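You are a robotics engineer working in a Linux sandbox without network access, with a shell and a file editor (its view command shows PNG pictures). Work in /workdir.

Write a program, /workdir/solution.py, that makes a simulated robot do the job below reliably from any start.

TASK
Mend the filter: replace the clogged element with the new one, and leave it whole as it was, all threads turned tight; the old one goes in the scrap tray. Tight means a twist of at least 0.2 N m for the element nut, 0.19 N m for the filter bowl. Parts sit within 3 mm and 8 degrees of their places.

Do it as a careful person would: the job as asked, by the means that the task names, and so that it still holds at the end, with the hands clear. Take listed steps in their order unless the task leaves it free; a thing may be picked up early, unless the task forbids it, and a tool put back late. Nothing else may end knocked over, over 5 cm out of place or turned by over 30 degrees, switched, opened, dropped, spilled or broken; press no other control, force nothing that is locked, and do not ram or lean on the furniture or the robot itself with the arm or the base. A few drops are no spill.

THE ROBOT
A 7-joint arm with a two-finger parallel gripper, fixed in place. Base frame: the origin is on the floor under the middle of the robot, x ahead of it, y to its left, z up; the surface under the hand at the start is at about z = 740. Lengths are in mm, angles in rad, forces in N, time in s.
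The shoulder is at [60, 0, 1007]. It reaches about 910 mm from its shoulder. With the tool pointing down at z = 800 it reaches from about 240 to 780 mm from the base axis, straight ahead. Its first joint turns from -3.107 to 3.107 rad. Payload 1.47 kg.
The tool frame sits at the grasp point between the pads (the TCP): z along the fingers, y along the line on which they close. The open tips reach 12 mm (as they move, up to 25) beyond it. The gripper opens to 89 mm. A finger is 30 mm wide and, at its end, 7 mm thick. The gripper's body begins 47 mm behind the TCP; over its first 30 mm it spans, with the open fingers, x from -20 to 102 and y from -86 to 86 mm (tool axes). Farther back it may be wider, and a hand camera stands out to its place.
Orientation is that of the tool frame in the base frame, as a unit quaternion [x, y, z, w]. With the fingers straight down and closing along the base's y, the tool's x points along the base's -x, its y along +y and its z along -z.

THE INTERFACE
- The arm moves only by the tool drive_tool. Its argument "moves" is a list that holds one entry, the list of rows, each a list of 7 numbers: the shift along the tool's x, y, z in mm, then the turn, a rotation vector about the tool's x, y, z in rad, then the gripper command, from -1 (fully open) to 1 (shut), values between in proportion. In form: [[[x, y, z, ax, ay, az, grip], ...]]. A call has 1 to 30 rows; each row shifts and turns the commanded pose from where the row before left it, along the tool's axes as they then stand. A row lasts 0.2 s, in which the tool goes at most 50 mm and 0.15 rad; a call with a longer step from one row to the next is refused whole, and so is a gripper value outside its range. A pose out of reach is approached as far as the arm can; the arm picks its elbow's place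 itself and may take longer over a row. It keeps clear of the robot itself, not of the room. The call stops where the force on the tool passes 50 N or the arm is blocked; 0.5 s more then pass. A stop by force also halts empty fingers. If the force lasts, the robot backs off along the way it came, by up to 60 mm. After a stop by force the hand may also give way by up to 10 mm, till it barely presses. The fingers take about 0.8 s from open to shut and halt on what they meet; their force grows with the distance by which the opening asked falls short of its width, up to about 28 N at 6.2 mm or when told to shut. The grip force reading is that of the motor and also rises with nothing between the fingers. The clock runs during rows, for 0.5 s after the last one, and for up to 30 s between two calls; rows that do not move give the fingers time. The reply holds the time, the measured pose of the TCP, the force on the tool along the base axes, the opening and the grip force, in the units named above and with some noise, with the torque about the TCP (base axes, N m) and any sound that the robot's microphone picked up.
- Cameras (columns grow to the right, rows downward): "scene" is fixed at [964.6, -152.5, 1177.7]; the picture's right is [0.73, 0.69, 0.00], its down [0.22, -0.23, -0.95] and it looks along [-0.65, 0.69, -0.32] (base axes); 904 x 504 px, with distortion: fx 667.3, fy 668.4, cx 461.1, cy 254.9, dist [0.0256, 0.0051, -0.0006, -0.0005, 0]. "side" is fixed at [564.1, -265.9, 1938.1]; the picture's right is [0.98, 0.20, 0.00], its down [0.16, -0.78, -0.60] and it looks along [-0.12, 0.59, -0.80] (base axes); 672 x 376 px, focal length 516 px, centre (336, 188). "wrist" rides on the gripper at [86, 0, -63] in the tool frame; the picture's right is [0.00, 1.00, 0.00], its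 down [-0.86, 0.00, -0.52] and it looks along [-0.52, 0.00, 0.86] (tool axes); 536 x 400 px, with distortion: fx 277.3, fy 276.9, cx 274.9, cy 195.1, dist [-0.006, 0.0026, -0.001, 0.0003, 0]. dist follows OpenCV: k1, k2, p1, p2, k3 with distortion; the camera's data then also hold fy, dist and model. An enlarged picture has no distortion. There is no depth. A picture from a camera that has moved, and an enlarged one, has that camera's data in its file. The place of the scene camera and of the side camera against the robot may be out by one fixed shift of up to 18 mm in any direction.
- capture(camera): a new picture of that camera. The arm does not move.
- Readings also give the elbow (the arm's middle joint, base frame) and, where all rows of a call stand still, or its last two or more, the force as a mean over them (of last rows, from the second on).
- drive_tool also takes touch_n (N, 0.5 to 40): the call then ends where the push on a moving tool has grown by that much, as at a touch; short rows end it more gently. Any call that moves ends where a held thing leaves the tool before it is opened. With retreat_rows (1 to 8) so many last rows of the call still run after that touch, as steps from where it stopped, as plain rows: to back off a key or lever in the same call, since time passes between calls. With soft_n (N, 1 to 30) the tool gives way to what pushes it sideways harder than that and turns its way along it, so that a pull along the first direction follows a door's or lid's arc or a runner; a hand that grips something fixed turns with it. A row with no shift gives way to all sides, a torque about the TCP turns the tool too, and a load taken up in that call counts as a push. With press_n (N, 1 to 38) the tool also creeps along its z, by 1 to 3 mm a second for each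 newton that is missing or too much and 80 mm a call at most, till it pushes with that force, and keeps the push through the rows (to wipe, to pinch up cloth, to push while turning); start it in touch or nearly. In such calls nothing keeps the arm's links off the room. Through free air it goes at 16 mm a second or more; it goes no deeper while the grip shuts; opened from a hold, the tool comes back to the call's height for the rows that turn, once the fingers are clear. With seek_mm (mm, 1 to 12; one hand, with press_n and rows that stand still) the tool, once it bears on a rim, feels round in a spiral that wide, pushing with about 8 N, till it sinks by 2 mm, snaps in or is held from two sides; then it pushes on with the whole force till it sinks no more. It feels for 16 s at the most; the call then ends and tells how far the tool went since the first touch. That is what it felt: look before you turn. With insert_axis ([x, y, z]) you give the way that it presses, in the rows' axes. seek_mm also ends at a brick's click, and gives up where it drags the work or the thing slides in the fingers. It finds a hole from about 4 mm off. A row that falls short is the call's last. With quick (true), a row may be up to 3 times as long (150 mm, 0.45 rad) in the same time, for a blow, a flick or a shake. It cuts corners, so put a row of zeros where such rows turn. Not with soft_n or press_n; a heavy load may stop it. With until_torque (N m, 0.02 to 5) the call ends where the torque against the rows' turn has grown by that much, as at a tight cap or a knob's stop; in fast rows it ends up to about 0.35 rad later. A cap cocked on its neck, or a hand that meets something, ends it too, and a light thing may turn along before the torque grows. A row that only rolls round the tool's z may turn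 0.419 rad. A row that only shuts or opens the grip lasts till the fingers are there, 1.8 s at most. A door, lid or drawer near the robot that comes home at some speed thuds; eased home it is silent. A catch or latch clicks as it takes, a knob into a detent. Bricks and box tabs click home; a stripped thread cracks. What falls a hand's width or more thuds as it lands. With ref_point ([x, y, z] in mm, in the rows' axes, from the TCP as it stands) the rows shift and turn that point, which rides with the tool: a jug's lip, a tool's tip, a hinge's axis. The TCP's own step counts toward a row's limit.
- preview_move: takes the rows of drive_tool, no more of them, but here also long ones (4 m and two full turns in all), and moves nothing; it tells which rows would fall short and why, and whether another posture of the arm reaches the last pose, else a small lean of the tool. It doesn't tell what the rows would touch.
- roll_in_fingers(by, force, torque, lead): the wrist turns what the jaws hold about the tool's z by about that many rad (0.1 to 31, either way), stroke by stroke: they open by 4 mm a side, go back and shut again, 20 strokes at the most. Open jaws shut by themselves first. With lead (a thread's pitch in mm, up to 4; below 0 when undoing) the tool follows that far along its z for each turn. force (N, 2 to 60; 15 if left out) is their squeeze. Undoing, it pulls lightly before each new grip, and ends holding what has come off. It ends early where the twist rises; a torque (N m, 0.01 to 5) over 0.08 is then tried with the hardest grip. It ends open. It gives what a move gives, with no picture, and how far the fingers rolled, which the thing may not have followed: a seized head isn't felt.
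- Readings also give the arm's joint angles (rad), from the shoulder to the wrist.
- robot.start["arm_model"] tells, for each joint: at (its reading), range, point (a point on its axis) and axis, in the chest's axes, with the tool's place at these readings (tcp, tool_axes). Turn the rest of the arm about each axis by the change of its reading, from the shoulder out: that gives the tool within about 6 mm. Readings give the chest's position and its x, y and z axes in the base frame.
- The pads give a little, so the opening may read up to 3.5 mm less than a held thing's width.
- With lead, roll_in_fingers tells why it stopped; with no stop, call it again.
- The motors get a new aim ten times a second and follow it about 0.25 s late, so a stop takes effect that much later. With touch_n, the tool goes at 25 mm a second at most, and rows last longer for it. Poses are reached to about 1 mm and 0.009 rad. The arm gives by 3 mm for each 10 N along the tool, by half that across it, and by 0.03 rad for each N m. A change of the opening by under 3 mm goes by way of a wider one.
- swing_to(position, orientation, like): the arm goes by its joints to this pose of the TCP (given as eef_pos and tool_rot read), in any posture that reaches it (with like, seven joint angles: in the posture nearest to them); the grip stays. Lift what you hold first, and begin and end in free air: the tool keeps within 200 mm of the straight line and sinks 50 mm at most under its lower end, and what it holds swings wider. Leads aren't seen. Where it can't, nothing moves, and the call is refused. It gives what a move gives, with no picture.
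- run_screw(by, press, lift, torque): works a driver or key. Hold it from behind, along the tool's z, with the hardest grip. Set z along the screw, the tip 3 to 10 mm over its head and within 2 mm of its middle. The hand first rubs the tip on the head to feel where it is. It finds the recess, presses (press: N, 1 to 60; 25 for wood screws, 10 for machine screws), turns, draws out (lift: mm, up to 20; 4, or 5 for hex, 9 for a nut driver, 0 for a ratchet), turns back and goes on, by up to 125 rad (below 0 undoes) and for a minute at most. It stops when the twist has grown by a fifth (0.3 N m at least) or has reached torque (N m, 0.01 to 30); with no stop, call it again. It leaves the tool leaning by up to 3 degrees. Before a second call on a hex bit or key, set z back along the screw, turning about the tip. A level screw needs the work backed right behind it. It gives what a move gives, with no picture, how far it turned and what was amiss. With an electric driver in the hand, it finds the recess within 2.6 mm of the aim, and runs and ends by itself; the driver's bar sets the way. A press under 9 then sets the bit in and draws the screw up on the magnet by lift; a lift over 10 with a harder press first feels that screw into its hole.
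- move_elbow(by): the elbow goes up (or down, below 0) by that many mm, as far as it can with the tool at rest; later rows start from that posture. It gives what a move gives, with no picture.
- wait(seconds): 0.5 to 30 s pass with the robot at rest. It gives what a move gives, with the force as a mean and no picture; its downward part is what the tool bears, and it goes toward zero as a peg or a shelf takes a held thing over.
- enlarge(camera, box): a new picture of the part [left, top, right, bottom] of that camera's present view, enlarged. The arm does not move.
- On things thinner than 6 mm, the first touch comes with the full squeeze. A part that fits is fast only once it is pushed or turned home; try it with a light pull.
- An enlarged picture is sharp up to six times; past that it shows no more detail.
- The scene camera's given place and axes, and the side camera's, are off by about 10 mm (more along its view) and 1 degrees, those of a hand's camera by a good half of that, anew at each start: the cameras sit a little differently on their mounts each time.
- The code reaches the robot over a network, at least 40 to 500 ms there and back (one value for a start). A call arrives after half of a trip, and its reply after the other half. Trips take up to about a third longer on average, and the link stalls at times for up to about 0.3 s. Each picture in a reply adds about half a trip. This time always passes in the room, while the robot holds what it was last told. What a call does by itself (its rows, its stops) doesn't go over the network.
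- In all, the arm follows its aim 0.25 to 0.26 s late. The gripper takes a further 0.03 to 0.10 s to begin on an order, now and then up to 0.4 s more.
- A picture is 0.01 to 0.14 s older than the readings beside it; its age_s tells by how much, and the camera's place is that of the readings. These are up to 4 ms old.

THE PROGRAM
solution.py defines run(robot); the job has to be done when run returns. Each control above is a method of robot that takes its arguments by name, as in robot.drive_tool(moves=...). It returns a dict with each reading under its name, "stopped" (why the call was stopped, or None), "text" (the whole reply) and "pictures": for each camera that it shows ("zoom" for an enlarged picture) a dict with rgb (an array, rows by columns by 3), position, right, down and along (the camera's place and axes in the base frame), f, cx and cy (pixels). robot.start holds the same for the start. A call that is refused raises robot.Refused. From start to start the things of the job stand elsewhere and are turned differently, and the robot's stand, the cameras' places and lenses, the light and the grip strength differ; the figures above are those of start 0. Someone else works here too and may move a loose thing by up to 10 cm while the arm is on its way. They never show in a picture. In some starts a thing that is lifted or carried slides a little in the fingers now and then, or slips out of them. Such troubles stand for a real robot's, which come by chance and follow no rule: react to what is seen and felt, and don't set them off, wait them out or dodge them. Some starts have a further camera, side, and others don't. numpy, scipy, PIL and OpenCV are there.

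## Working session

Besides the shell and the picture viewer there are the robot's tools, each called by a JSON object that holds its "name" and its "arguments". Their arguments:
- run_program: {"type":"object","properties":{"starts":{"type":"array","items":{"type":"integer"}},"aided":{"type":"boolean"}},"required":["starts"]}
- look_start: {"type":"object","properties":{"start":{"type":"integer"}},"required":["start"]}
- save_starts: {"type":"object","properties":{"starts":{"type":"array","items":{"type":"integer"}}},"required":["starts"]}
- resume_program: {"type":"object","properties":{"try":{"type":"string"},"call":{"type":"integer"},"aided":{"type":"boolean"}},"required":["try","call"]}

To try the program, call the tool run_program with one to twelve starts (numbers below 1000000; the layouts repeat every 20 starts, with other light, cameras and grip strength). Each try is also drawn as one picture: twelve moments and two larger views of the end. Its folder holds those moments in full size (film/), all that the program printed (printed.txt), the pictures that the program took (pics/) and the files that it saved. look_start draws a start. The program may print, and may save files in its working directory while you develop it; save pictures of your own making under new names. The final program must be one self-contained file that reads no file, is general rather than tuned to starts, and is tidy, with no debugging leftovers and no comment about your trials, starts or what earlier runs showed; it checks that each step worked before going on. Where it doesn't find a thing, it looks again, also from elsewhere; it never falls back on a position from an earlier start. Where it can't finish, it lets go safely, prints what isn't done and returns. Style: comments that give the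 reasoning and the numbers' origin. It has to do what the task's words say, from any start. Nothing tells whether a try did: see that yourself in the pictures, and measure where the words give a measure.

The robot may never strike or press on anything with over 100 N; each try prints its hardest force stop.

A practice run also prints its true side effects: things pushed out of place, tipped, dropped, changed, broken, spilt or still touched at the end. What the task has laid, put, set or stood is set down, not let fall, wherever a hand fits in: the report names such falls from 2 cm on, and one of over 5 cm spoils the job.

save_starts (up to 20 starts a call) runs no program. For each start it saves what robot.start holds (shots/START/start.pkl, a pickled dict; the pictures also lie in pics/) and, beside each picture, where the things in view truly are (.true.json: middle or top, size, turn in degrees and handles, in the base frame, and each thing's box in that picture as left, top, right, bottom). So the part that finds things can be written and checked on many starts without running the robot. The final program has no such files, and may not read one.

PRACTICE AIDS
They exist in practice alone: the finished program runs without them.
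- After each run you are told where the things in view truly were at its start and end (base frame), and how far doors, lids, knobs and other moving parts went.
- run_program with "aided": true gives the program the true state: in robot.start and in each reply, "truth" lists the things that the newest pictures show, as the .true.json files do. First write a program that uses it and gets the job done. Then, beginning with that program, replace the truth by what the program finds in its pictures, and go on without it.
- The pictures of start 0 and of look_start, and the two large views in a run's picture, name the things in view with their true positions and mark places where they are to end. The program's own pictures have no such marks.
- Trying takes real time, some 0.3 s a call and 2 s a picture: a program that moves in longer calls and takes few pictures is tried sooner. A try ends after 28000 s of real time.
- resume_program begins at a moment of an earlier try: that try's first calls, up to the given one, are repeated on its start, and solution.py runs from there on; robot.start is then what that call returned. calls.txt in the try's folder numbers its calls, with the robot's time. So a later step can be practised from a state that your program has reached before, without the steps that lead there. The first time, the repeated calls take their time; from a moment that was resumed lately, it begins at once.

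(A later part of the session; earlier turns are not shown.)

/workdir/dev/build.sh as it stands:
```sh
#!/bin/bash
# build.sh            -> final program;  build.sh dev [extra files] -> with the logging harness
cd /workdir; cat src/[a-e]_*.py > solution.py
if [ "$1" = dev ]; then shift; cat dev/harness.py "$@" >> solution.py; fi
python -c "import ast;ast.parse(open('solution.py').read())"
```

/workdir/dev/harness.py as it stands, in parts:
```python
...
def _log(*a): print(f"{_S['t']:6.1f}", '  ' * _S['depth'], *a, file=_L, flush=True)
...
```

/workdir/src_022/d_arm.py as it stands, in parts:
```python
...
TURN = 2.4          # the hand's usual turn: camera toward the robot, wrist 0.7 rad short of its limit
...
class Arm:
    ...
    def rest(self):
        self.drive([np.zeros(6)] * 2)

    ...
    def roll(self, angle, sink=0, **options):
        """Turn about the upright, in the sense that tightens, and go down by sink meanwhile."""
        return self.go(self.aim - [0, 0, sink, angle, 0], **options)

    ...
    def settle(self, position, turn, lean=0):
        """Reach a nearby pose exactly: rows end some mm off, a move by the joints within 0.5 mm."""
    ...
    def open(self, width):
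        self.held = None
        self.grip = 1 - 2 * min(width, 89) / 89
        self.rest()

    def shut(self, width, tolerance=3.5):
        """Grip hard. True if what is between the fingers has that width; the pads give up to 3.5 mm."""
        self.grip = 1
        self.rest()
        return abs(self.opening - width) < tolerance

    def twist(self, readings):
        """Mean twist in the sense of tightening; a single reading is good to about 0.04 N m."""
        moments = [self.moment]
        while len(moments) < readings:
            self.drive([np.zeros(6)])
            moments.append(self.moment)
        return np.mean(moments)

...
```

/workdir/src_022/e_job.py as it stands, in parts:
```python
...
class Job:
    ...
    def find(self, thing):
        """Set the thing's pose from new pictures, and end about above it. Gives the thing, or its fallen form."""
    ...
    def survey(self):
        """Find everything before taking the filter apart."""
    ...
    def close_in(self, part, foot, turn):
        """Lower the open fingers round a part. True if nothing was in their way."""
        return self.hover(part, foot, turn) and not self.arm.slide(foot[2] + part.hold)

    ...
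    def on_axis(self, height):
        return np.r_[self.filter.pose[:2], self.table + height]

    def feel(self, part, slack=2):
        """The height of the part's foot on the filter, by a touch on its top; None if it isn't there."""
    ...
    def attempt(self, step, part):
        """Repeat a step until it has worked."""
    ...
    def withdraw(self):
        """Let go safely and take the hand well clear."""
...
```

{"name": "run_program", "arguments": {"starts": [74,77,78,79,62,65,80,81,83,84,86,87], "aided": true}}

```text
start 74: the program ran to its end; ended at 450 s after 140 calls; force stops 0; side effects: none; picture: runs/024_start74/film.png
truly, at the start (base frame, mm): filter head middle [414.0, 400.0, 787.0], turned -126.0 degrees; new element middle [564.0, 332.0, 759.0], turned 11.0 degrees; element nut middle [414.0, 400.0, 829.0], turned -126.0 degrees; filter bowl middle [414.0, 400.0, 819.0], turned -126.0 degrees; clogged element middle [414.0, 400.0, 803.0], turned -126.0 degrees; scrap tray top [275.0, 684.0, 744.0], turned -45.0 degrees
truly, at the end (base frame, mm): filter head middle [414.0, 400.0, 787.0], turned -126.0 degrees; new element middle [564.0, 332.0, 759.0], turned 11.0 degrees; element nut middle [414.0, 400.0, 829.0], turned -157.0 degrees; filter bowl middle [285.0, 490.0, 785.0], turned 17.0 degrees; clogged element middle [414.0, 400.0, 803.0], turned -126.0 degrees; scrap tray top [275.0, 684.0, 744.0], turned -45.0 degrees; filter leaflet middle [665.0, 523.0, 873.0], turned -44.0 degrees; scrap tray middle [275.0, 684.0, 755.0], turned -45.0 degrees

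start 77: the program ran to its end; ended at 423 s after 145 calls; force stops 0; side effects: none; picture: runs/024_start77/film.png
truly, at the start (base frame, mm): filter head middle [581.0, 37.0, 787.0], turned -80.0 degrees; new element middle [561.0, -143.0, 759.0], turned 105.0 degrees; element nut middle [581.0, 37.0, 829.0], turned -80.0 degrees; filter bowl middle [581.0, 37.0, 819.0], turned -80.0 degrees; clogged element middle [581.0, 37.0, 803.0], turned -80.0 degrees; scrap tray top [578.0, 289.0, 744.0], turned -90.0 degrees
truly, at the end (base frame, mm): filter head middle [581.0, 37.0, 787.0], turned -80.0 degrees; new element middle [561.0, -143.0, 759.0], turned 105.0 degrees; element nut middle [581.0, 37.0, 829.0], turned -110.0 degrees; filter bowl middle [435.0, 0.0, 785.0], turned 52.0 degrees; clogged element middle [581.0, 37.0, 803.0], turned -80.0 degrees; scrap tray top [578.0, 289.0, 744.0], turned -90.0 degrees; filter leaflet middle [819.0, 93.0, 873.0], turned -75.0 degrees; scrap tray middle [578.0, 289.0, 755.0], turned -90.0 degrees

start 78: the program ran to its end; ended at 416 s after 155 calls; force stops 0; side effects: none; picture: runs/024_start78/film.png
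truly, at the start (base frame, mm): filter head middle [587.0, 137.0, 787.0], turned -18.0 degrees; new element middle [500.0, -86.0, 759.0], turned 119.0 degrees; element nut middle [587.0, 137.0, 829.0], turned -18.0 degrees; filter bowl middle [587.0, 137.0, 819.0], turned -18.0 degrees; clogged element middle [587.0, 137.0, 803.0], turned -18.0 degrees; scrap tray top [578.0, 339.0, 744.0], turned -90.0 degrees
truly, at the end (base frame, mm): filter head middle [587.0, 137.0, 787.0], turned -18.0 degrees; new element middle [500.0, -86.0, 759.0], turned 119.0 degrees; element nut middle [587.0, 137.0, 829.0], turned -50.0 degrees; filter bowl middle [600.0, -25.0, 785.0], turned -77.0 degrees; clogged element middle [587.0, 137.0, 803.0], turned -18.0 degrees; scrap tray top [578.0, 339.0, 744.0], turned -90.0 degrees; scrap tray middle [578.0, 339.0, 755.0], turned -90.0 degrees; filter leaflet middle [863.0, 133.0, 873.0], turned -86.0 degrees

start 79: the program ran to its end; ended at 541 s after 181 calls; force stops 0; side effects: none; picture: runs/024_start79/film.png
truly, at the start (base frame, mm): filter head middle [601.0, -72.0, 787.0], turned -54.0 degrees; new element middle [456.0, -96.0, 759.0], turned 41.0 degrees; element nut middle [601.0, -72.0, 829.0], turned -54.0 degrees; filter bowl middle [601.0, -72.0, 819.0], turned -54.0 degrees; clogged element middle [601.0, -72.0, 803.0], turned -54.0 degrees; scrap tray top [578.0, 239.0, 744.0], turned -90.0 degrees
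truly, at the end (base frame, mm): filter head middle [601.0, -72.0, 787.0], turned -54.0 degrees; new element middle [456.0, -96.0, 759.0], turned 41.0 degrees; element nut middle [601.0, -72.0, 829.0], turned -83.0 degrees; filter bowl middle [510.0, -205.0, 785.0], turned 112.0 degrees; clogged element middle [601.0, -72.0, 803.0], turned -54.0 degrees; scrap tray top [578.0, 239.0, 744.0], turned -90.0 degrees; filter leaflet middle [881.0, -49.0, 873.0], turned -75.0 degrees; scrap tray middle [578.0, 239.0, 755.0], turned -90.0 degrees

start 62: the program ran to its end; ended at 398 s after 146 calls; force stops 0; side effects: none; picture: runs/024_start62/film.png
truly, at the start (base frame, mm): filter head middle [363.0, 591.0, 787.0], turned 3.0 degrees; new element middle [480.0, 498.0, 759.0], turned -20.0 degrees; element nut middle [363.0, 591.0, 829.0], turned 3.0 degrees; filter bowl middle [363.0, 591.0, 819.0], turned 3.0 degrees; clogged element middle [363.0, 591.0, 803.0], turned 3.0 degrees; scrap tray top [169.0, 719.0, 744.0], turned -45.0 degrees; scrap tray middle [169.0, 719.0, 755.0], turned -45.0 degrees
truly, at the end (base frame, mm): filter head middle [363.0, 591.0, 787.0], turned 3.0 degrees; new element middle [480.0, 498.0, 759.0], turned -20.0 degrees; element nut middle [363.0, 591.0, 829.0], turned -26.0 degrees; filter bowl middle [360.0, 440.0, 785.0], turned -118.0 degrees; clogged element middle [363.0, 591.0, 803.0], turned 3.0 degrees; scrap tray top [169.0, 719.0, 744.0], turned -45.0 degrees; scrap tray middle [169.0, 719.0, 755.0], turned -45.0 degrees; filter leaflet middle [572.0, 810.0, 873.0], turned -47.0 degrees

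start 65: the program ran to its end; ended at 577 s after 227 calls; force stops 0; side effects: none; picture: runs/024_start65/film.png
truly, at the start (base frame, mm): filter head middle [366.0, 501.0, 787.0], turned -34.0 degrees; new element middle [463.0, 359.0, 759.0], turned -176.0 degrees; element nut middle [366.0, 501.0, 829.0], turned -34.0 degrees; filter bowl middle [366.0, 501.0, 819.0], turned -34.0 degrees; clogged element middle [366.0, 501.0, 803.0], turned -34.0 degrees; scrap tray top [275.0, 684.0, 744.0], turned -45.0 degrees
truly, at the end (base frame, mm): filter head middle [366.0, 501.0, 787.0], turned -35.0 degrees; new element middle [463.0, 359.0, 759.0], turned -176.0 degrees; element nut middle [366.0, 501.0, 829.0], turned -110.0 degrees; filter bowl middle [290.0, 370.0, 785.0], turned 67.0 degrees; clogged element middle [366.0, 501.0, 803.0], turned -35.0 degrees; scrap tray top [275.0, 684.0, 744.0], turned -45.0 degrees; scrap tray middle [275.0, 684.0, 755.0], turned -45.0 degrees; filter leaflet middle [617.0, 694.0, 873.0], turned -41.0 degrees

start 80: the program ran to its end; ended at 457 s after 139 calls; force stops 0; side effects: none; picture: runs/024_start80/film.png
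truly, at the start (base frame, mm): filter head middle [307.0, 389.0, 787.0], turned -11.0 degrees; new element middle [578.0, 382.0, 759.0], turned 43.0 degrees; element nut middle [307.0, 389.0, 829.0], turned -11.0 degrees; filter bowl middle [307.0, 389.0, 819.0], turned -11.0 degrees; clogged element middle [307.0, 389.0, 803.0], turned -11.0 degrees; scrap tray top [240.0, 648.0, 744.0], turned -45.0 degrees
truly, at the end (base frame, mm): filter head middle [307.0, 389.0, 787.0], turned -11.0 degrees; new element middle [578.0, 382.0, 759.0], turned 43.0 degrees; element nut middle [307.0, 389.0, 829.0], turned -69.0 degrees; filter bowl middle [376.0, 530.0, 785.0], turned 72.0 degrees; clogged element middle [307.0, 389.0, 803.0], turned -11.0 degrees; scrap tray top [240.0, 648.0, 744.0], turned -45.0 degrees; scrap tray middle [240.0, 648.0, 755.0], turned -45.0 degrees

start 81: the program ran to its end; ended at 547 s after 225 calls; force stops 0; side effects: none; picture: runs/024_start81/film.png
truly, at the start (base frame, mm): filter head middle [396.0, 366.0, 787.0], turned -92.0 degrees; new element middle [634.0, 355.0, 759.0], turned 16.0 degrees; element nut middle [396.0, 366.0, 829.0], turned -92.0 degrees; filter bowl middle [396.0, 366.0, 819.0], turned -92.0 degrees; clogged element middle [396.0, 366.0, 803.0], turned -92.0 degrees; scrap tray top [240.0, 648.0, 744.0], turned -45.0 degrees
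truly, at the end (base frame, mm): filter head middle [396.0, 366.0, 787.0], turned -92.0 degrees; new element middle [634.0, 355.0, 759.0], turned 16.0 degrees; element nut middle [396.0, 366.0, 829.0], turned -131.0 degrees; filter bowl middle [245.0, 365.0, 785.0], turned 30.0 degrees; clogged element middle [396.0, 366.0, 803.0], turned -93.0 degrees; scrap tray top [240.0, 648.0, 744.0], turned -45.0 degrees; scrap tray middle [240.0, 648.0, 755.0], turned -45.0 degrees; filter leaflet middle [593.0, 717.0, 873.0], turned -60.0 degrees

start 83: the program ran to its end; ended at 376 s after 146 calls; force stops 0; side effects: none; picture: runs/024_start83/film.png
truly, at the start (base frame, mm): filter head middle [466.0, 45.0, 787.0], turned -71.0 degrees; new element middle [519.0, -120.0, 759.0], turned -152.0 degrees; element nut middle [466.0, 45.0, 829.0], turned -71.0 degrees; filter bowl middle [466.0, 45.0, 819.0], turned -71.0 degrees; clogged element middle [466.0, 45.0, 803.0], turned -71.0 degrees; scrap tray top [578.0, 239.0, 744.0], turned -90.0 degrees; scrap tray middle [578.0, 239.0, 755.0], turned -90.0 degrees
truly, at the end (base frame, mm): filter head middle [466.0, 45.0, 787.0], turned -71.0 degrees; new element middle [519.0, -120.0, 759.0], turned -152.0 degrees; element nut middle [466.0, 45.0, 829.0], turned -98.0 degrees; filter bowl middle [411.0, 221.0, 785.0], turned 24.0 degrees; clogged element middle [466.0, 45.0, 803.0], turned -71.0 degrees; scrap tray top [578.0, 239.0, 744.0], turned -90.0 degrees; scrap tray middle [578.0, 239.0, 755.0], turned -90.0 degrees; filter leaflet middle [732.0, -181.0, 873.0], turned -82.0 degrees

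start 84: the program ran to its end; ended at 499 s after 142 calls; force stops 0; side effects: none; picture: runs/024_start84/film.png
truly, at the start (base frame, mm): filter head middle [418.0, -68.0, 787.0], turned -83.0 degrees; new element middle [623.0, -270.0, 759.0], turned -105.0 degrees; element nut middle [418.0, -68.0, 829.0], turned -83.0 degrees; filter bowl middle [418.0, -68.0, 819.0], turned -83.0 degrees; clogged element middle [418.0, -68.0, 803.0], turned -83.0 degrees; scrap tray top [578.0, 239.0, 744.0], turned -90.0 degrees
truly, at the end (base frame, mm): filter head middle [418.0, -68.0, 787.0], turned -83.0 degrees; new element middle [623.0, -270.0, 759.0], turned -105.0 degrees; element nut middle [418.0, -68.0, 829.0], turned -134.0 degrees; filter bowl middle [569.0, -66.0, 785.0], turned 30.0 degrees; clogged element middle [418.0, -68.0, 803.0], turned -84.0 degrees; scrap tray top [578.0, 239.0, 744.0], turned -90.0 degrees; scrap tray middle [578.0, 239.0, 755.0], turned -90.0 degrees; filter leaflet middle [817.0, -144.0, 873.0], turned -103.0 degrees

start 86: the program ran to its end; ended at 376 s after 148 calls; force stops 0; side effects: none; picture: runs/024_start86/film.png
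truly, at the start (base frame, mm): filter head middle [567.0, -2.0, 787.0], turned -90.0 degrees; new element middle [375.0, 191.0, 759.0], turned 46.0 degrees; element nut middle [567.0, -2.0, 829.0], turned -90.0 degrees; filter bowl middle [567.0, -2.0, 819.0], turned -90.0 degrees; clogged element middle [567.0, -2.0, 803.0], turned -90.0 degrees; scrap tray top [528.0, 339.0, 744.0], turned -90.0 degrees; filter leaflet middle [769.0, -17.0, 873.0], turned -96.0 degrees
truly, at the end (base frame, mm): filter head middle [567.0, -2.0, 787.0], turned -90.0 degrees; new element middle [375.0, 191.0, 759.0], turned 46.0 degrees; element nut middle [567.0, -2.0, 829.0], turned -117.0 degrees; filter bowl middle [416.0, 0.0, 785.0], turned 104.0 degrees; clogged element middle [567.0, -2.0, 803.0], turned -90.0 degrees; scrap tray top [528.0, 339.0, 744.0], turned -90.0 degrees; filter leaflet middle [769.0, -17.0, 873.0], turned -96.0 degrees; scrap tray middle [528.0, 339.0, 755.0], turned -90.0 degrees

start 87: the program ran to its end; ended at 536 s after 222 calls; force stops 0; side effects: none; picture: runs/024_start87/film.png
truly, at the start (base frame, mm): filter head middle [330.0, 429.0, 787.0], turned -36.0 degrees; new element middle [533.0, 486.0, 759.0], turned 97.0 degrees; element nut middle [330.0, 429.0, 829.0], turned -36.0 degrees; filter bowl middle [330.0, 429.0, 819.0], turned -36.0 degrees; clogged element middle [330.0, 429.0, 803.0], turned -36.0 degrees; scrap tray top [275.0, 684.0, 744.0], turned -45.0 degrees
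truly, at the end (base frame, mm): filter head middle [331.0, 430.0, 787.0], turned -36.0 degrees; new element middle [533.0, 486.0, 759.0], turned 97.0 degrees; element nut middle [331.0, 430.0, 829.0], turned -122.0 degrees; filter bowl middle [487.0, 320.0, 785.0], turned -20.0 degrees; clogged element middle [331.0, 430.0, 803.0], turned -36.0 degrees; scrap tray top [275.0, 684.0, 744.0], turned -45.0 degrees; scrap tray middle [275.0, 684.0, 755.0], turned -45.0 degrees; filter leaflet middle [645.0, 688.0, 873.0], turned -59.0 degrees
```

```bash
cd /workdir; for f in runs/024_start*/log.txt; do echo == $f; grep -E "ST |!! roll" $f | grep -v slow | sed -E "s/the twist at the wrist rose to the torque asked for/TORQUE/; s/ head.*//; s/\{.*\}//; s/!! roll_in_fingers//" | paste - - | tr -s ' ' | cut -c1-170; grep 'slow' $f | awk '{printf "%s/%s/%s ", $7, $9, $11}'; echo; done
```

```text
== runs/024_start62/log.txt
 302.0 TORQUE ['fingers rolled: 0.942', 'strokes: 2']	 302.0 ST 0 roll past 22.0 op 41.2 j7 -1.674 p [362.7 590.5 849.4]
 315.0 TORQUE ['fingers rolled: 0.017', 'strokes: 2']	 315.0 ST 0 roll past 25.0 op 38.7 j7 -1.604 p [362.7 590.6 849.5]
 327.7 TORQUE ['fingers rolled: 0.017', 'strokes: 2']	 327.7 ST 0 roll past 27.0 op 39.1 j7 -1.571 p [363.1 590.4 849.6]
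 340.7 TORQUE ['fingers rolled: 0.017', 'strokes: 2']	 340.7 ST 0 roll past 27.0 op 39.1 j7 -1.538 p [363.3 590.3 849.6]
 354.2 TORQUE ['fingers rolled: 0.017', 'strokes: 2']	 354.2 ST 0 roll past 27.0 op 39.1 j7 -1.518 p [363.4 590.2 849.7]
 364.7 None ['fingers rolled: 3.002', 'strokes: 2']	 364.7 ST 0 roll past 28.0 op 39.1 j7 1.381 p [363.4 590.6 849.8]
 377.8 TORQUE ['fingers rolled: 0.017', 'strokes: 2']	 377.8 ST 0 roll past 28.0 op 40.1 j7 1.518 p [363.1 590.6 849.9]
 392.9 TORQUE ['fingers rolled: 0.506', 'strokes: 2']	 392.9 ST 0 roll past 29.0 op 39.2 j7 2.119 p [363.4 589.7 849.7]

== runs/024_start65/log.txt
 453.9 TORQUE ['fingers rolled: 0.524', 'strokes: 2']	 453.9 ST 3 roll past 63.0 op 39.7 j7 0.077 p [366.1 500.5 847. ]
 467.5 TORQUE ['fingers rolled: 0.017', 'strokes: 2']	 467.5 ST 3 roll past 72.0 op 38.8 j7 0.223 p [365.7 500.2 847.2]
 475.6 None ['fingers rolled: 0.995', 'strokes: 1']	 475.6 ST 3 roll past 73.0 op 38.8 j7 1.283 p [366.3 500.9 847.1]
 483.1 None ['fingers rolled: 0.995', 'strokes: 1']	 483.1 ST 3 roll past 73.0 op 39.9 j7 2.272 p [366.3 500.8 848. ]
 506.6 None ['fingers rolled: 0.995', 'strokes: 2']	 506.6 ST 3 roll past 74.0 op 39.1 j7 2.037 p [366.3 500.8 847. ]
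 522.8 TORQUE ['fingers rolled: 0.681', 'strokes: 2']	 522.8 ST 3 roll past 74.0 op 39.6 j7 2.238 p [366. 501.8 847.5]
 547.0 None ['fingers rolled: 0.995', 'strokes: 3']	 547.0 ST 3 roll past 75.0 op 38.7 j7 2.196 p [366.1 501.4 847.1]
 572.0 None ['fingers rolled: 0.995', 'strokes: 3']	 572.0 ST 3 roll past 75.0 op 38.7 j7 2.22 p [365.9 502. 847. ]
0.1/3.0/27.3 0.12/4.0/27.3 0.1/5.0/27.3 0.03/5.0/26.5 0.09/5.0/26.5 0.03/6.0/26.0 0.17/7.0/26.0 0.07/8.0/25.5 0.24/10.0/25.5 0.19/12.0/25.5 0.18/14.0/25.5 0.28/16.0/25.5 0.26/19.0/25.5 0.24/20.0/26.1 0.27/23.0/26.1 0.2/25.0/26.1 0.31/27.0/26.1 0.27/28.0/26.4 0.24/28.0/26.4 0.23/29.0/26.4 0.2/30.0/26.8 0.2/30.0/26.8 0.3/30.0/26.8 0.16/31.0/26.8 0.19/31.0/26.8 0.1/31.0/26.8 0.13/31.0/26.7 0.0/31.0/26.7 0.08/31.0/26.2 0.17/31.0/25.5 0.23/32.0/25.5 0.45/32.0/25.9 0.48/33.0/25.9 0.28/34.0/26.5 0.22/34.0/26.5 0.24/35.0/26.9 0.2/35.0/26.9 0.15/36.0/26.9 0.15/36.0/26.9 0.17/36.0/26.9 
== runs/024_start74/log.txt
 338.6 TORQUE ['fingers rolled: 0.733', 'strokes: 2']	 338.6 ST 2 roll past 22.0 op 40.2 j7 -2.215 p [413.2 399.9 850.5]
 351.3 TORQUE ['fingers rolled: 0.035', 'strokes: 2']	 351.3 ST 2 roll past 26.0 op 39.0 j7 -2.105 p [412.8 400.2 850.5]
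 363.2 TORQUE ['fingers rolled: 0.017', 'strokes: 2']	 363.2 ST 2 roll past 27.0 op 39.0 j7 -2.072 p [412.8 400.3 850.5]
 375.5 TORQUE ['fingers rolled: 0.017', 'strokes: 2']	 375.5 ST 2 roll past 28.0 op 39.0 j7 -2.044 p [413. 400.3 850.5]
 386.4 None ['fingers rolled: 3.002', 'strokes: 2']	 386.4 ST 2 roll past 29.0 op 40.0 j7 0.93 p [416.4 400.1 850. ]
 398.9 TORQUE ['fingers rolled: 0.017', 'strokes: 2']	 398.9 ST 2 roll past 29.0 op 39.8 j7 1.075 p [416.6 399.8 850.1]
 411.1 TORQUE ['fingers rolled: 0.017', 'strokes: 2']	 411.1 ST 2 roll past 29.0 op 38.7 j7 1.093 p [416.8 399.7 850. ]
 444.2 TORQUE ['fingers rolled: 2.007', 'strokes: 5']	 444.2 ST 2 roll past 31.0 op 38.7 j7 0.497 p [415.3 400.6 849.8]

== runs/024_start77/log.txt
 325.2 TORQUE ['fingers rolled: 0.192', 'strokes: 2']	 325.2 ST 0 roll past 18.0 op 39.8 j7 -2.168 p [581.3 36.4 849. ]
 338.4 TORQUE ['fingers rolled: 0.017', 'strokes: 2']	 338.4 ST 0 roll past 21.0 op 38.8 j7 -2.122 p [581.3 36.4 849.1]
 351.5 TORQUE ['fingers rolled: 0.017', 'strokes: 2']	 351.5 ST 0 roll past 24.0 op 38.8 j7 -2.063 p [581.2 36.6 849.2]
 364.7 TORQUE ['fingers rolled: 0.035', 'strokes: 2']	 364.7 ST 0 roll past 26.0 op 38.8 j7 -2.016 p [581.2 36.7 849.3]
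 377.9 TORQUE ['fingers rolled: 0.017', 'strokes: 2']	 377.9 ST 0 roll past 28.0 op 38.8 j7 -1.96 p [581.1 36.8 849.4]
 391.0 TORQUE ['fingers rolled: 0.017', 'strokes: 2']	 391.0 ST 0 roll past 29.0 op 38.8 j7 -1.929 p [581.1 36.8 849.4]
 404.1 TORQUE ['fingers rolled: 0.017', 'strokes: 2']	 404.1 ST 0 roll past 30.0 op 39.1 j7 -1.888 p [581.2 36.6 849.3]
 417.2 TORQUE ['fingers rolled: 0.0', 'strokes: 2']	 417.2 ST 0 roll past 30.0 op 39.1 j7 -1.868 p [581.1 36.9 849.3]

== runs/024_start78/log.txt
 355.0 None ['fingers rolled: 0.349', 'strokes: 1']	 355.0 ST 1 roll past 16.0 op 39.9 j7 -2.018 p [586.1 136.9 849.2]
 361.0 None ['fingers rolled: 0.349', 'strokes: 1']	 361.0 ST 1 roll past 17.0 op 41.4 j7 -1.67 p [586.2 136.9 849.3]
 367.6 None ['fingers rolled: 0.349', 'strokes: 1']	 367.6 ST 1 roll past 30.0 op 39.4 j7 -1.307 p [586.8 137.9 849.3]
 373.9 None ['fingers rolled: 0.349', 'strokes: 1']	 373.9 ST 1 roll past 31.0 op 39.8 j7 -0.958 p [587. 137.6 849.2]
 379.9 None ['fingers rolled: 0.349', 'strokes: 1']	 379.9 ST 1 roll past 31.0 op 40.5 j7 -0.623 p [587.5 137.7 849.2]
 385.8 None ['fingers rolled: 0.349', 'strokes: 1']	 385.8 ST 1 roll past 31.0 op 39.8 j7 -0.291 p [587. 136.8 849.2]
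 391.9 None ['fingers rolled: 0.349', 'strokes: 1']	 391.9 ST 1 roll past 31.0 op 40.8 j7 0.042 p [586.9 137.2 849.4]
 397.8 None ['fingers rolled: 0.349', 'strokes: 1']	 397.8 ST 1 roll past 31.0 op 40.4 j7 0.379 p [587. 137. 849.3]
 404.4 None ['fingers rolled: 0.349', 'strokes: 1']	 404.4 ST 1 roll past 32.0 op 39.9 j7 0.71 p [586.9 136.7 849.3]
 410.5 None ['fingers rolled: 0.349', 'strokes: 1']	 410.5 ST 1 roll past 32.0 op 40.7 j7 1.045 p [586.7 136.9 849.3]

== runs/024_start79/log.txt
 413.3 TORQUE ['fingers rolled: 0.192', 'strokes: 2']	 413.3 ST 0 roll past 19.0 op 39.9 j7 -1.41 p [600.8 -70.5 850.5]
 426.4 TORQUE ['fingers rolled: 0.017', 'strokes: 2']	 426.4 ST 0 roll past 23.0 op 38.9 j7 -1.332 p [601. -70.8 850.6]
 439.5 TORQUE ['fingers rolled: 0.017', 'strokes: 2']	 439.5 ST 0 roll past 25.0 op 38.9 j7 -1.269 p [601. -70.7 850.6]
 454.6 TORQUE ['fingers rolled: 0.698', 'strokes: 2']	 454.6 ST 0 roll past 26.0 op 39.5 j7 -1.244 p [601. -71.2 850.8]
 471.9 TORQUE ['fingers rolled: 1.466', 'strokes: 3']	 471.9 ST 0 roll past 27.0 op 39.5 j7 0.543 p [601.1 -71.7 850.5]
 484.5 TORQUE ['fingers rolled: 0.017', 'strokes: 2']	 484.5 ST 0 roll past 27.0 op 40.0 j7 0.541 p [601. -71.6 850.4]
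 522.5 None ['fingers rolled: 3.002', 'strokes: 5']	 522.5 ST 0 roll past 29.0 op 39.2 j7 1.7 p [601.4 -72.2 849. ]
 535.7 TORQUE ['fingers rolled: 0.017', 'strokes: 2']	 535.7 ST 0 roll past 29.0 op 40.0 j7 1.817 p [601.1 -73.1 848.8]

== runs/024_start80/log.txt
 360.3 TORQUE ['fingers rolled: 0.035', 'strokes: 2']	 360.3 ST 2 roll past 20.0 op 40.3 j7 -2.018 p [305.9 389.3 849. ]
 376.9 TORQUE ['fingers rolled: 1.152', 'strokes: 2']	 376.9 ST 2 roll past 29.0 op 40.0 j7 -1.286 p [307. 389.2 848.6]
 389.4 TORQUE ['fingers rolled: 0.017', 'strokes: 2']	 389.4 ST 2 roll past 34.0 op 39.4 j7 -1.255 p [307.1 388.9 847.6]
 402.0 TORQUE ['fingers rolled: 0.017', 'strokes: 2']	 402.0 ST 2 roll past 35.0 op 38.8 j7 -1.215 p [307. 389. 847.4]
 414.3 TORQUE ['fingers rolled: 0.017', 'strokes: 2']	 414.3 ST 2 roll past 35.0 op 38.8 j7 -1.21 p [306.9 389.1 847.4]
 426.7 TORQUE ['fingers rolled: 0.0', 'strokes: 2']	 426.7 ST 2 roll past 35.0 op 38.8 j7 -1.213 p [306.8 389.2 847.4]
 439.1 TORQUE ['fingers rolled: 0.0', 'strokes: 2']	 439.1 ST 2 roll past 35.0 op 38.8 j7 -1.175 p [306.6 389.5 847.2]
 450.2 None ['fingers rolled: 3.002', 'strokes: 2']	 450.2 ST 2 roll past 58.0 op 39.2 j7 1.778 p [307.9 388.8 847.4]

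== runs/024_start81/log.txt
 424.9 None ['fingers rolled: 0.995', 'strokes: 1']	 424.9 ST 3 roll past 36.0 op 39.9 j7 0.508 p [397.5 366.2 849.2]
 442.7 None ['fingers rolled: 0.995', 'strokes: 2']	 442.7 ST 3 roll past 37.0 op 39.5 j7 1.566 p [397. 365.3 849.2]
 450.1 None ['fingers rolled: 0.995', 'strokes: 1']	 450.1 ST 3 roll past 37.0 op 40.4 j7 2.538 p [396.1 364.9 849.1]
 471.5 TORQUE ['fingers rolled: 0.279', 'strokes: 2']	 471.5 ST 3 roll past 37.0 op 39.2 j7 1.932 p [395.4 367. 849.3]
 487.6 TORQUE ['fingers rolled: 0.646', 'strokes: 2']	 487.6 ST 3 roll past 38.0 op 39.2 j7 1.934 p [395.1 368.1 849.2]
 503.1 None ['fingers rolled: 0.995', 'strokes: 2']	 503.1 ST 3 roll past 38.0 op 40.1 j7 1.871 p [395.8 365.6 849. ]
 527.9 None ['fingers rolled: 0.995', 'strokes: 3']	 527.9 ST 3 roll past 39.0 op 38.7 j7 1.883 p [396. 366.4 848.8]
 541.2 TORQUE ['fingers rolled: 0.017', 'strokes: 2']	 541.2 ST 3 roll past 39.0 op 38.7 j7 1.96 p [396.1 366.7 847.4]
0.13/3.0/26.8 0.16/5.0/26.8 0.1/8.0/26.8 0.18/9.0/26.8 0.17/11.0/26.8 0.14/12.0/26.8 0.17/13.0/26.8 0.21/13.0/26.8 0.21/14.0/26.8 0.12/14.0/26.8 0.08/14.0/26.8 -0.02/14.0/26.2 -0.08/14.0/26.3 0.07/14.0/26.3 0.2/15.0/25.6 0.28/17.0/25.6 0.31/19.0/25.6 0.35/22.0/25.8 0.35/24.0/25.8 0.32/26.0/25.8 0.27/28.0/25.8 0.33/29.0/26.5 0.37/30.0/26.5 0.27/30.0/26.8 0.25/31.0/26.8 0.24/31.0/26.8 0.17/32.0/26.8 0.19/32.0/26.8 0.11/32.0/26.8 0.19/32.0/26.8 0.06/32.0/26.4 0.03/32.0/26.4 -0.03/32.0/26.2 0.21/32.0/25.6 0.36/32.0/25.6 0.39/33.0/25.9 0.43/34.0/26.4 0.36/35.0/26.4 0.23/35.0/26.7 0.14/36.0/26.7 
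== runs/024_start83/log.txt
 318.0 None ['fingers rolled: 0.349', 'strokes: 1']	 318.0 ST 1 roll past 19.0 op 39.2 j7 -2.046 p [466. 44. 849.9]
 324.1 None ['fingers rolled: 0.349', 'strokes: 1']	 324.1 ST 1 roll past 26.0 op 38.7 j7 -1.702 p [465.7 44.4 849.8]
 330.0 None ['fingers rolled: 0.349', 'strokes: 1']	 330.0 ST 1 roll past 26.0 op 41.1 j7 -1.346 p [465.8 44.1 849.8]
 336.1 None ['fingers rolled: 0.349', 'strokes: 1']	 336.1 ST 1 roll past 26.0 op 38.8 j7 -0.997 p [465.7 44.3 849.7]
 341.9 None ['fingers rolled: 0.349', 'strokes: 1']	 341.9 ST 1 roll past 26.0 op 41.4 j7 -0.644 p [465.7 44.1 849.7]
 347.8 None ['fingers rolled: 0.349', 'strokes: 1']	 347.8 ST 1 roll past 27.0 op 39.9 j7 -0.291 p [465.6 44.3 849.6]
 353.6 None ['fingers rolled: 0.349', 'strokes: 1']	 353.6 ST 1 roll past 27.0 op 40.3 j7 0.052 p [466.3 43.7 849.6]
 359.5 None ['fingers rolled: 0.349', 'strokes: 1']	 359.5 ST 1 roll past 27.0 op 39.6 j7 0.407 p [466.3 44.3 849.6]
 365.3 None ['fingers rolled: 0.349', 'strokes: 1']	 365.3 ST 1 roll past 27.0 op 39.6 j7 0.763 p [466. 44.3 849.6]
 371.2 None ['fingers rolled: 0.349', 'strokes: 1']	 371.2 ST 1 roll past 27.0 op 40.2 j7 1.107 p [465.8 44.4 849.6]

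== runs/024_start84/log.txt
 355.0 TORQUE ['fingers rolled: 0.698', 'strokes: 2']	 355.0 ST 2 roll past 24.0 op 39.8 j7 -1.456 p [418.2 -68.9 848.9]
 367.2 TORQUE ['fingers rolled: 0.017', 'strokes: 2']	 367.2 ST 2 roll past 26.0 op 38.8 j7 -1.407 p [418. -69.1 849. ]
 379.6 TORQUE ['fingers rolled: 0.017', 'strokes: 2']	 379.6 ST 2 roll past 28.0 op 38.8 j7 -1.361 p [417.9 -69.3 849.1]
 392.2 TORQUE ['fingers rolled: 0.017', 'strokes: 2']	 392.2 ST 2 roll past 28.0 op 38.8 j7 -1.335 p [417.9 -69. 849.1]
 404.5 TORQUE ['fingers rolled: 0.0', 'strokes: 2']	 404.5 ST 2 roll past 29.0 op 38.8 j7 -1.321 p [418. -68.8 849.1]
 428.3 TORQUE ['fingers rolled: 1.431', 'strokes: 4']	 428.3 ST 2 roll past 30.0 op 38.8 j7 0.586 p [418.7 -68.1 847.4]
 469.4 TORQUE ['fingers rolled: 2.653', 'strokes: 6']	 469.4 ST 2 roll past 46.0 op 38.8 j7 1.463 p [418.5 -68.1 847.2]
 492.9 TORQUE ['fingers rolled: 1.1', 'strokes: 3']	 492.9 ST 2 roll past 51.0 op 38.8 j7 0.92 p [419. -69. 847.1]

== runs/024_start86/log.txt
 314.4 None ['fingers rolled: 0.349', 'strokes: 1']	 314.4 ST 1 roll past 10.0 op 39.9 j7 -2.011 p [564.9 -1.2 849.1]
 321.0 None ['fingers rolled: 0.349', 'strokes: 1']	 321.0 ST 1 roll past 25.0 op 38.9 j7 -1.67 p [566.5 -0.9 849.2]
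 327.0 None ['fingers rolled: 0.349', 'strokes: 1']	 327.0 ST 1 roll past 25.0 op 39.9 j7 -1.339 p [566.7 -1.2 849.1]
 333.0 None ['fingers rolled: 0.349', 'strokes: 1']	 333.0 ST 1 roll past 25.0 op 41.0 j7 -0.993 p [566.8 -0.9 849.1]
 338.9 None ['fingers rolled: 0.349', 'strokes: 1']	 338.9 ST 1 roll past 25.0 op 40.4 j7 -0.646 p [566.4 -0.9 848.7]
 345.2 None ['fingers rolled: 0.349', 'strokes: 1']	 345.2 ST 1 roll past 27.0 op 39.5 j7 -0.305 p [565.8 -2. 849.4]
 351.2 None ['fingers rolled: 0.349', 'strokes: 1']	 351.2 ST 1 roll past 27.0 op 40.7 j7 0.03 p [565.9 -2.2 849.5]
 357.8 None ['fingers rolled: 0.349', 'strokes: 1']	 357.8 ST 1 roll past 28.0 op 40.1 j7 0.37 p [565.9 -1.6 849.4]
 363.8 None ['fingers rolled: 0.349', 'strokes: 1']	 363.8 ST 1 roll past 28.0 op 41.2 j7 0.707 p [566.3 -1.8 849.8]
 370.3 None ['fingers rolled: 0.349', 'strokes: 1']	 370.3 ST 1 roll past 28.0 op 38.8 j7 1.049 p [566.6 -1.8 849.8]

== runs/024_start87/log.txt
 437.1 TORQUE ['fingers rolled: 0.349', 'strokes: 2']	 437.1 ST 3 roll past 46.0 op 40.8 j7 -0.105 p [330.7 429.6 847.1]
 450.9 TORQUE ['fingers rolled: 0.017', 'strokes: 2']	 450.9 ST 3 roll past 61.0 op 38.9 j7 0.136 p [330.8 429.6 847.2]
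 465.6 TORQUE ['fingers rolled: 0.209', 'strokes: 2']	 465.6 ST 3 roll past 76.0 op 38.9 j7 0.438 p [330.8 429.6 847.2]
 473.7 None ['fingers rolled: 0.995', 'strokes: 1']	 473.7 ST 3 roll past 77.0 op 38.5 j7 1.475 p [330.2 429.7 847.6]
 487.7 TORQUE ['fingers rolled: 0.017', 'strokes: 2']	 487.7 ST 3 roll past 77.0 op 39.8 j7 1.751 p [329.9 430. 847.4]
 500.8 TORQUE ['fingers rolled: 0.017', 'strokes: 2']	 500.8 ST 3 roll past 77.0 op 38.8 j7 1.756 p [329.6 430.2 847.3]
 516.5 TORQUE ['fingers rolled: 0.681', 'strokes: 2']	 516.5 ST 3 roll past 79.0 op 38.8 j7 1.758 p [331.4 428.6 847.1]
 529.8 TORQUE ['fingers rolled: 0.017', 'strokes: 2']	 529.8 ST 3 roll past 86.0 op 38.8 j7 1.848 p [331.4 428.5 847.3]
0.07/2.0/26.6 0.14/4.0/26.6 0.13/7.0/26.6 0.14/8.0/26.6 0.1/8.0/26.6 0.09/9.0/26.5 0.09/9.0/26.5 0.11/9.0/26.1 0.25/10.0/26.1 0.14/12.0/25.5 0.25/15.0/25.5 0.3/17.0/25.5 0.23/19.0/25.5 0.17/21.0/25.5 0.19/23.0/26.0 0.25/25.0/26.0 0.33/27.0/26.0 0.35/29.0/26.0 0.38/29.0/26.2 0.3/30.0/26.2 0.22/31.0/26.8 0.28/32.0/26.8 0.3/32.0/26.8 0.27/33.0/26.8 0.14/33.0/26.8 0.2/33.0/26.8 0.07/33.0/26.8 0.17/34.0/26.6 0.12/34.0/26.6 0.15/34.0/25.9 0.34/34.0/25.7 0.31/35.0/25.7 0.45/36.0/26.0 0.52/37.0/26.0 0.44/39.0/26.0 0.27/39.0/26.3 0.44/40.0/26.3 0.34/40.0/26.8 0.26/41.0/26.8 0.33/41.0/26.8 
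```

```bash
cd /workdir && cat > dev/x8.py <<'EOF'

def _experiment(robot):
    job = Job(robot); arm = job.arm; T = _S['truth']; part = job.nut
    h = [t for t in robot.start['truth'] if t['name'] == 'filter head'][0]['centre']
    mode = {(601, -72): 0, (567, -2): 1, (418, -68): 2, (396, 366): 3, (363, 591): 0, (466, 45): 1, (414, 400): 2, (366, 501): 3, (581, 37): 0, (587, 137): 1, (307, 389): 2, (330, 429): 3}
    mode = min(mode.items(), key=lambda m: np.hypot(m[0][0] - h[0], m[0][1] - h[1]))[1]
    job.survey(); job.attempt(job.remove, job.bowl)
    job.find(job.filter); job.close_in(part, job.on_axis(job.feel(part)), TURN)
    def yaw():
        r = robot.capture(camera='wrist'); return T['filter head']['yaw'] - T[part.name]['yaw']
    y0 = yaw()
    def st(tag): _log('ST', mode, tag, 'past', (yaw() - y0 + 180) % 360 - 180, 'op', arm.opening, 'z', arm.position[2], 'Fz', arm.force[2], 'el', T['clogged element']['yaw'])
    hold = (26.2, 25.4, 24.6, 23.6)[mode]
    arm.settle(np.r_[job.filter.pose[:2], 822.2 + hold], TURN); zero = arm.twist(8); st('before 0')
    arm.shut(part.width); arm.rest(); st('shut 0')
    for k in range(30):
        arm.roll(0.06); tw = arm.twist(4) - zero; st(f'step {tw:.2f}')
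        if tw > 0.45: break
    arm.open(part.width + 22); job.withdraw()
EOF
dev/build.sh dev dev/x8.py && echo ok
```

```text
ok
```

{"name": "run_program", "arguments": {"starts": [74,77,78,79,62,65,80,81,83,84,86,87], "aided": true}}

```text
start 74: the program ran to its end; ended at 482 s after 286 calls; force stops 0; side effects: none; picture: runs/025_start74/film.png
truly, at the start (base frame, mm): filter head middle [414.0, 400.0, 787.0], turned -126.0 degrees; new element middle [564.0, 332.0, 759.0], turned 11.0 degrees; element nut middle [414.0, 400.0, 829.0], turned -126.0 degrees; filter bowl middle [414.0, 400.0, 819.0], turned -126.0 degrees; clogged element middle [414.0, 400.0, 803.0], turned -126.0 degrees; scrap tray top [275.0, 684.0, 744.0], turned -45.0 degrees
truly, at the end (base frame, mm): filter head middle [415.0, 400.0, 787.0], turned -126.0 degrees; new element middle [564.0, 332.0, 759.0], turned 11.0 degrees; element nut middle [415.0, 400.0, 829.0], turned 158.0 degrees; filter bowl middle [284.0, 492.0, 785.0], turned 37.0 degrees; clogged element middle [415.0, 400.0, 803.0], turned -127.0 degrees; scrap tray top [275.0, 684.0, 744.0], turned -45.0 degrees; filter leaflet middle [665.0, 523.0, 873.0], turned -44.0 degrees; scrap tray middle [275.0, 684.0, 755.0], turned -45.0 degrees

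start 77: the program ran to its end; ended at 442 s after 286 calls; force stops 0; side effects: none; picture: runs/025_start77/film.png
truly, at the start (base frame, mm): filter head middle [581.0, 37.0, 787.0], turned -80.0 degrees; new element middle [561.0, -143.0, 759.0], turned 105.0 degrees; element nut middle [581.0, 37.0, 829.0], turned -80.0 degrees; filter bowl middle [581.0, 37.0, 819.0], turned -80.0 degrees; clogged element middle [581.0, 37.0, 803.0], turned -80.0 degrees; scrap tray top [578.0, 289.0, 744.0], turned -90.0 degrees
truly, at the end (base frame, mm): filter head middle [582.0, 37.0, 787.0], turned -80.0 degrees; new element middle [561.0, -143.0, 759.0], turned 105.0 degrees; element nut middle [582.0, 37.0, 829.0], turned -113.0 degrees; filter bowl middle [434.0, 0.0, 785.0], turned 126.0 degrees; clogged element middle [581.0, 37.0, 803.0], turned -80.0 degrees; scrap tray top [578.0, 289.0, 744.0], turned -90.0 degrees; filter leaflet middle [819.0, 93.0, 873.0], turned -75.0 degrees; scrap tray middle [578.0, 289.0, 755.0], turned -90.0 degrees

start 78: the program ran to its end; ended at 489 s after 299 calls; force stops 0; side effects: none; picture: runs/025_start78/film.png
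truly, at the start (base frame, mm): filter head middle [587.0, 137.0, 787.0], turned -18.0 degrees; new element middle [500.0, -86.0, 759.0], turned 119.0 degrees; element nut middle [587.0, 137.0, 829.0], turned -18.0 degrees; filter bowl middle [587.0, 137.0, 819.0], turned -18.0 degrees; clogged element middle [587.0, 137.0, 803.0], turned -18.0 degrees; scrap tray top [578.0, 339.0, 744.0], turned -90.0 degrees
truly, at the end (base frame, mm): filter head middle [587.0, 137.0, 787.0], turned -18.0 degrees; new element middle [500.0, -86.0, 759.0], turned 119.0 degrees; element nut middle [587.0, 137.0, 829.0], turned -52.0 degrees; filter bowl middle [605.0, -30.0, 785.0], turned -97.0 degrees; clogged element middle [587.0, 137.0, 803.0], turned -18.0 degrees; scrap tray top [578.0, 339.0, 744.0], turned -90.0 degrees; scrap tray middle [578.0, 339.0, 755.0], turned -90.0 degrees; filter leaflet middle [863.0, 133.0, 873.0], turned -86.0 degrees

start 79: the program ran to its end; ended at 498 s after 320 calls; force stops 0; side effects: none; picture: runs/025_start79/film.png
truly, at the start (base frame, mm): filter head middle [601.0, -72.0, 787.0], turned -54.0 degrees; new element middle [456.0, -96.0, 759.0], turned 41.0 degrees; element nut middle [601.0, -72.0, 829.0], turned -54.0 degrees; filter bowl middle [601.0, -72.0, 819.0], turned -54.0 degrees; clogged element middle [601.0, -72.0, 803.0], turned -54.0 degrees; scrap tray top [578.0, 239.0, 744.0], turned -90.0 degrees
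truly, at the end (base frame, mm): filter head middle [601.0, -72.0, 787.0], turned -54.0 degrees; new element middle [456.0, -96.0, 759.0], turned 41.0 degrees; element nut middle [601.0, -72.0, 829.0], turned -88.0 degrees; filter bowl middle [511.0, -205.0, 785.0], turned -159.0 degrees; clogged element middle [601.0, -72.0, 803.0], turned -54.0 degrees; scrap tray top [578.0, 239.0, 744.0], turned -90.0 degrees; filter leaflet middle [881.0, -49.0, 873.0], turned -75.0 degrees; scrap tray middle [578.0, 239.0, 755.0], turned -90.0 degrees

start 62: the program ran to its end; ended at 416 s after 295 calls; force stops 0; side effects: none; picture: runs/025_start62/film.png
truly, at the start (base frame, mm): filter head middle [363.0, 591.0, 787.0], turned 3.0 degrees; new element middle [480.0, 498.0, 759.0], turned -20.0 degrees; element nut middle [363.0, 591.0, 829.0], turned 3.0 degrees; filter bowl middle [363.0, 591.0, 819.0], turned 3.0 degrees; clogged element middle [363.0, 591.0, 803.0], turned 3.0 degrees; scrap tray top [169.0, 719.0, 744.0], turned -45.0 degrees; scrap tray middle [169.0, 719.0, 755.0], turned -45.0 degrees
truly, at the end (base frame, mm): filter head middle [363.0, 590.0, 787.0], turned 3.0 degrees; new element middle [480.0, 498.0, 759.0], turned -20.0 degrees; element nut middle [363.0, 590.0, 829.0], turned -33.0 degrees; filter bowl middle [360.0, 441.0, 785.0], turned -153.0 degrees; clogged element middle [363.0, 590.0, 803.0], turned 3.0 degrees; scrap tray top [169.0, 719.0, 744.0], turned -45.0 degrees; scrap tray middle [169.0, 719.0, 755.0], turned -45.0 degrees; filter leaflet middle [572.0, 810.0, 873.0], turned -47.0 degrees

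start 65: the program ran to its end; ended at 463 s after 293 calls; force stops 0; side effects: none; picture: runs/025_start65/film.png
truly, at the start (base frame, mm): filter head middle [366.0, 501.0, 787.0], turned -34.0 degrees; new element middle [463.0, 359.0, 759.0], turned -176.0 degrees; element nut middle [366.0, 501.0, 829.0], turned -34.0 degrees; filter bowl middle [366.0, 501.0, 819.0], turned -34.0 degrees; clogged element middle [366.0, 501.0, 803.0], turned -34.0 degrees; scrap tray top [275.0, 684.0, 744.0], turned -45.0 degrees
truly, at the end (base frame, mm): filter head middle [366.0, 501.0, 787.0], turned -35.0 degrees; new element middle [463.0, 359.0, 759.0], turned -176.0 degrees; element nut middle [366.0, 501.0, 829.0], turned -118.0 degrees; filter bowl middle [270.0, 385.0, 785.0], turned 71.0 degrees; clogged element middle [366.0, 501.0, 803.0], turned -35.0 degrees; scrap tray top [275.0, 684.0, 744.0], turned -45.0 degrees; scrap tray middle [275.0, 684.0, 755.0], turned -45.0 degrees; filter leaflet middle [617.0, 694.0, 873.0], turned -41.0 degrees

start 80: the program ran to its end; ended at 532 s after 293 calls; force stops 0; side effects: none; picture: runs/025_start80/film.png
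truly, at the start (base frame, mm): filter head middle [307.0, 389.0, 787.0], turned -11.0 degrees; new element middle [578.0, 382.0, 759.0], turned 43.0 degrees; element nut middle [307.0, 389.0, 829.0], turned -11.0 degrees; filter bowl middle [307.0, 389.0, 819.0], turned -11.0 degrees; clogged element middle [307.0, 389.0, 803.0], turned -11.0 degrees; scrap tray top [240.0, 648.0, 744.0], turned -45.0 degrees
truly, at the end (base frame, mm): filter head middle [307.0, 389.0, 787.0], turned -11.0 degrees; new element middle [578.0, 382.0, 759.0], turned 43.0 degrees; element nut middle [307.0, 389.0, 829.0], turned -79.0 degrees; filter bowl middle [376.0, 530.0, 785.0], turned 15.0 degrees; clogged element middle [307.0, 389.0, 803.0], turned -12.0 degrees; scrap tray top [240.0, 648.0, 744.0], turned -45.0 degrees; scrap tray middle [240.0, 648.0, 755.0], turned -45.0 degrees

start 81: the program ran to its end; ended at 438 s after 288 calls; force stops 0; side effects: none; picture: runs/025_start81/film.png
truly, at the start (base frame, mm): filter head middle [396.0, 366.0, 787.0], turned -92.0 degrees; new element middle [634.0, 355.0, 759.0], turned 16.0 degrees; element nut middle [396.0, 366.0, 829.0], turned -92.0 degrees; filter bowl middle [396.0, 366.0, 819.0], turned -92.0 degrees; clogged element middle [396.0, 366.0, 803.0], turned -92.0 degrees; scrap tray top [240.0, 648.0, 744.0], turned -45.0 degrees
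truly, at the end (base frame, mm): filter head middle [396.0, 366.0, 787.0], turned -92.0 degrees; new element middle [634.0, 355.0, 759.0], turned 16.0 degrees; element nut middle [396.0, 366.0, 829.0], turned -168.0 degrees; filter bowl middle [246.0, 365.0, 785.0], turned 86.0 degrees; clogged element middle [396.0, 366.0, 803.0], turned -93.0 degrees; scrap tray top [240.0, 648.0, 744.0], turned -45.0 degrees; scrap tray middle [240.0, 648.0, 755.0], turned -45.0 degrees; filter leaflet middle [593.0, 717.0, 873.0], turned -60.0 degrees

start 83: the program ran to its end; ended at 508 s after 328 calls; force stops 0; side effects: none; picture: runs/025_start83/film.png
truly, at the start (base frame, mm): filter head middle [466.0, 45.0, 787.0], turned -71.0 degrees; new element middle [519.0, -120.0, 759.0], turned -152.0 degrees; element nut middle [466.0, 45.0, 829.0], turned -71.0 degrees; filter bowl middle [466.0, 45.0, 819.0], turned -71.0 degrees; clogged element middle [466.0, 45.0, 803.0], turned -71.0 degrees; scrap tray top [578.0, 239.0, 744.0], turned -90.0 degrees; scrap tray middle [578.0, 239.0, 755.0], turned -90.0 degrees
truly, at the end (base frame, mm): filter head middle [465.0, 44.0, 787.0], turned -71.0 degrees; new element middle [519.0, -120.0, 759.0], turned -152.0 degrees; element nut middle [465.0, 44.0, 829.0], turned -100.0 degrees; filter bowl middle [411.0, 221.0, 785.0], turned -103.0 degrees; clogged element middle [465.0, 44.0, 803.0], turned -71.0 degrees; scrap tray top [578.0, 239.0, 744.0], turned -90.0 degrees; scrap tray middle [578.0, 239.0, 755.0], turned -90.0 degrees; filter leaflet middle [732.0, -181.0, 873.0], turned -82.0 degrees

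start 84: the program ran to its end; ended at 573 s after 323 calls; force stops 0; side effects: none; picture: runs/025_start84/film.png
truly, at the start (base frame, mm): filter head middle [418.0, -68.0, 787.0], turned -83.0 degrees; new element middle [623.0, -270.0, 759.0], turned -105.0 degrees; element nut middle [418.0, -68.0, 829.0], turned -83.0 degrees; filter bowl middle [418.0, -68.0, 819.0], turned -83.0 degrees; clogged element middle [418.0, -68.0, 803.0], turned -83.0 degrees; scrap tray top [578.0, 239.0, 744.0], turned -90.0 degrees
truly, at the end (base frame, mm): filter head middle [418.0, -68.0, 787.0], turned -84.0 degrees; new element middle [623.0, -270.0, 759.0], turned -105.0 degrees; element nut middle [418.0, -68.0, 829.0], turned -152.0 degrees; filter bowl middle [570.0, -65.0, 785.0], turned 93.0 degrees; clogged element middle [418.0, -68.0, 803.0], turned -84.0 degrees; scrap tray top [578.0, 239.0, 744.0], turned -90.0 degrees; scrap tray middle [578.0, 239.0, 755.0], turned -90.0 degrees; filter leaflet middle [817.0, -144.0, 873.0], turned -103.0 degrees
the filter bowl slipped out of the fingers

start 86: the program ran to its end; ended at 449 s after 294 calls; force stops 0; side effects: none; picture: runs/025_start86/film.png
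truly, at the start (base frame, mm): filter head middle [567.0, -2.0, 787.0], turned -90.0 degrees; new element middle [375.0, 191.0, 759.0], turned 46.0 degrees; element nut middle [567.0, -2.0, 829.0], turned -90.0 degrees; filter bowl middle [567.0, -2.0, 819.0], turned -90.0 degrees; clogged element middle [567.0, -2.0, 803.0], turned -90.0 degrees; scrap tray top [528.0, 339.0, 744.0], turned -90.0 degrees; filter leaflet middle [769.0, -17.0, 873.0], turned -96.0 degrees
truly, at the end (base frame, mm): filter head middle [566.0, -2.0, 787.0], turned -90.0 degrees; new element middle [375.0, 191.0, 759.0], turned 46.0 degrees; element nut middle [566.0, -2.0, 829.0], turned -118.0 degrees; filter bowl middle [416.0, 0.0, 785.0], turned 47.0 degrees; clogged element middle [566.0, -2.0, 803.0], turned -90.0 degrees; scrap tray top [528.0, 339.0, 744.0], turned -90.0 degrees; filter leaflet middle [769.0, -17.0, 873.0], turned -96.0 degrees; scrap tray middle [528.0, 339.0, 755.0], turned -90.0 degrees

start 87: the program ran to its end; ended at 444 s after 288 calls; force stops 0; side effects: none; picture: runs/025_start87/film.png
truly, at the start (base frame, mm): filter head middle [330.0, 429.0, 787.0], turned -36.0 degrees; new element middle [533.0, 486.0, 759.0], turned 97.0 degrees; element nut middle [330.0, 429.0, 829.0], turned -36.0 degrees; filter bowl middle [330.0, 429.0, 819.0], turned -36.0 degrees; clogged element middle [330.0, 429.0, 803.0], turned -36.0 degrees; scrap tray top [275.0, 684.0, 744.0], turned -45.0 degrees
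truly, at the end (base frame, mm): filter head middle [331.0, 430.0, 787.0], turned -36.0 degrees; new element middle [533.0, 486.0, 759.0], turned 97.0 degrees; element nut middle [331.0, 430.0, 829.0], turned -120.0 degrees; filter bowl middle [175.0, 535.0, 785.0], turned 147.0 degrees; clogged element middle [331.0, 430.0, 803.0], turned -37.0 degrees; scrap tray top [275.0, 684.0, 744.0], turned -45.0 degrees; scrap tray middle [275.0, 684.0, 755.0], turned -45.0 degrees; filter leaflet middle [645.0, 688.0, 873.0], turned -59.0 degrees
```

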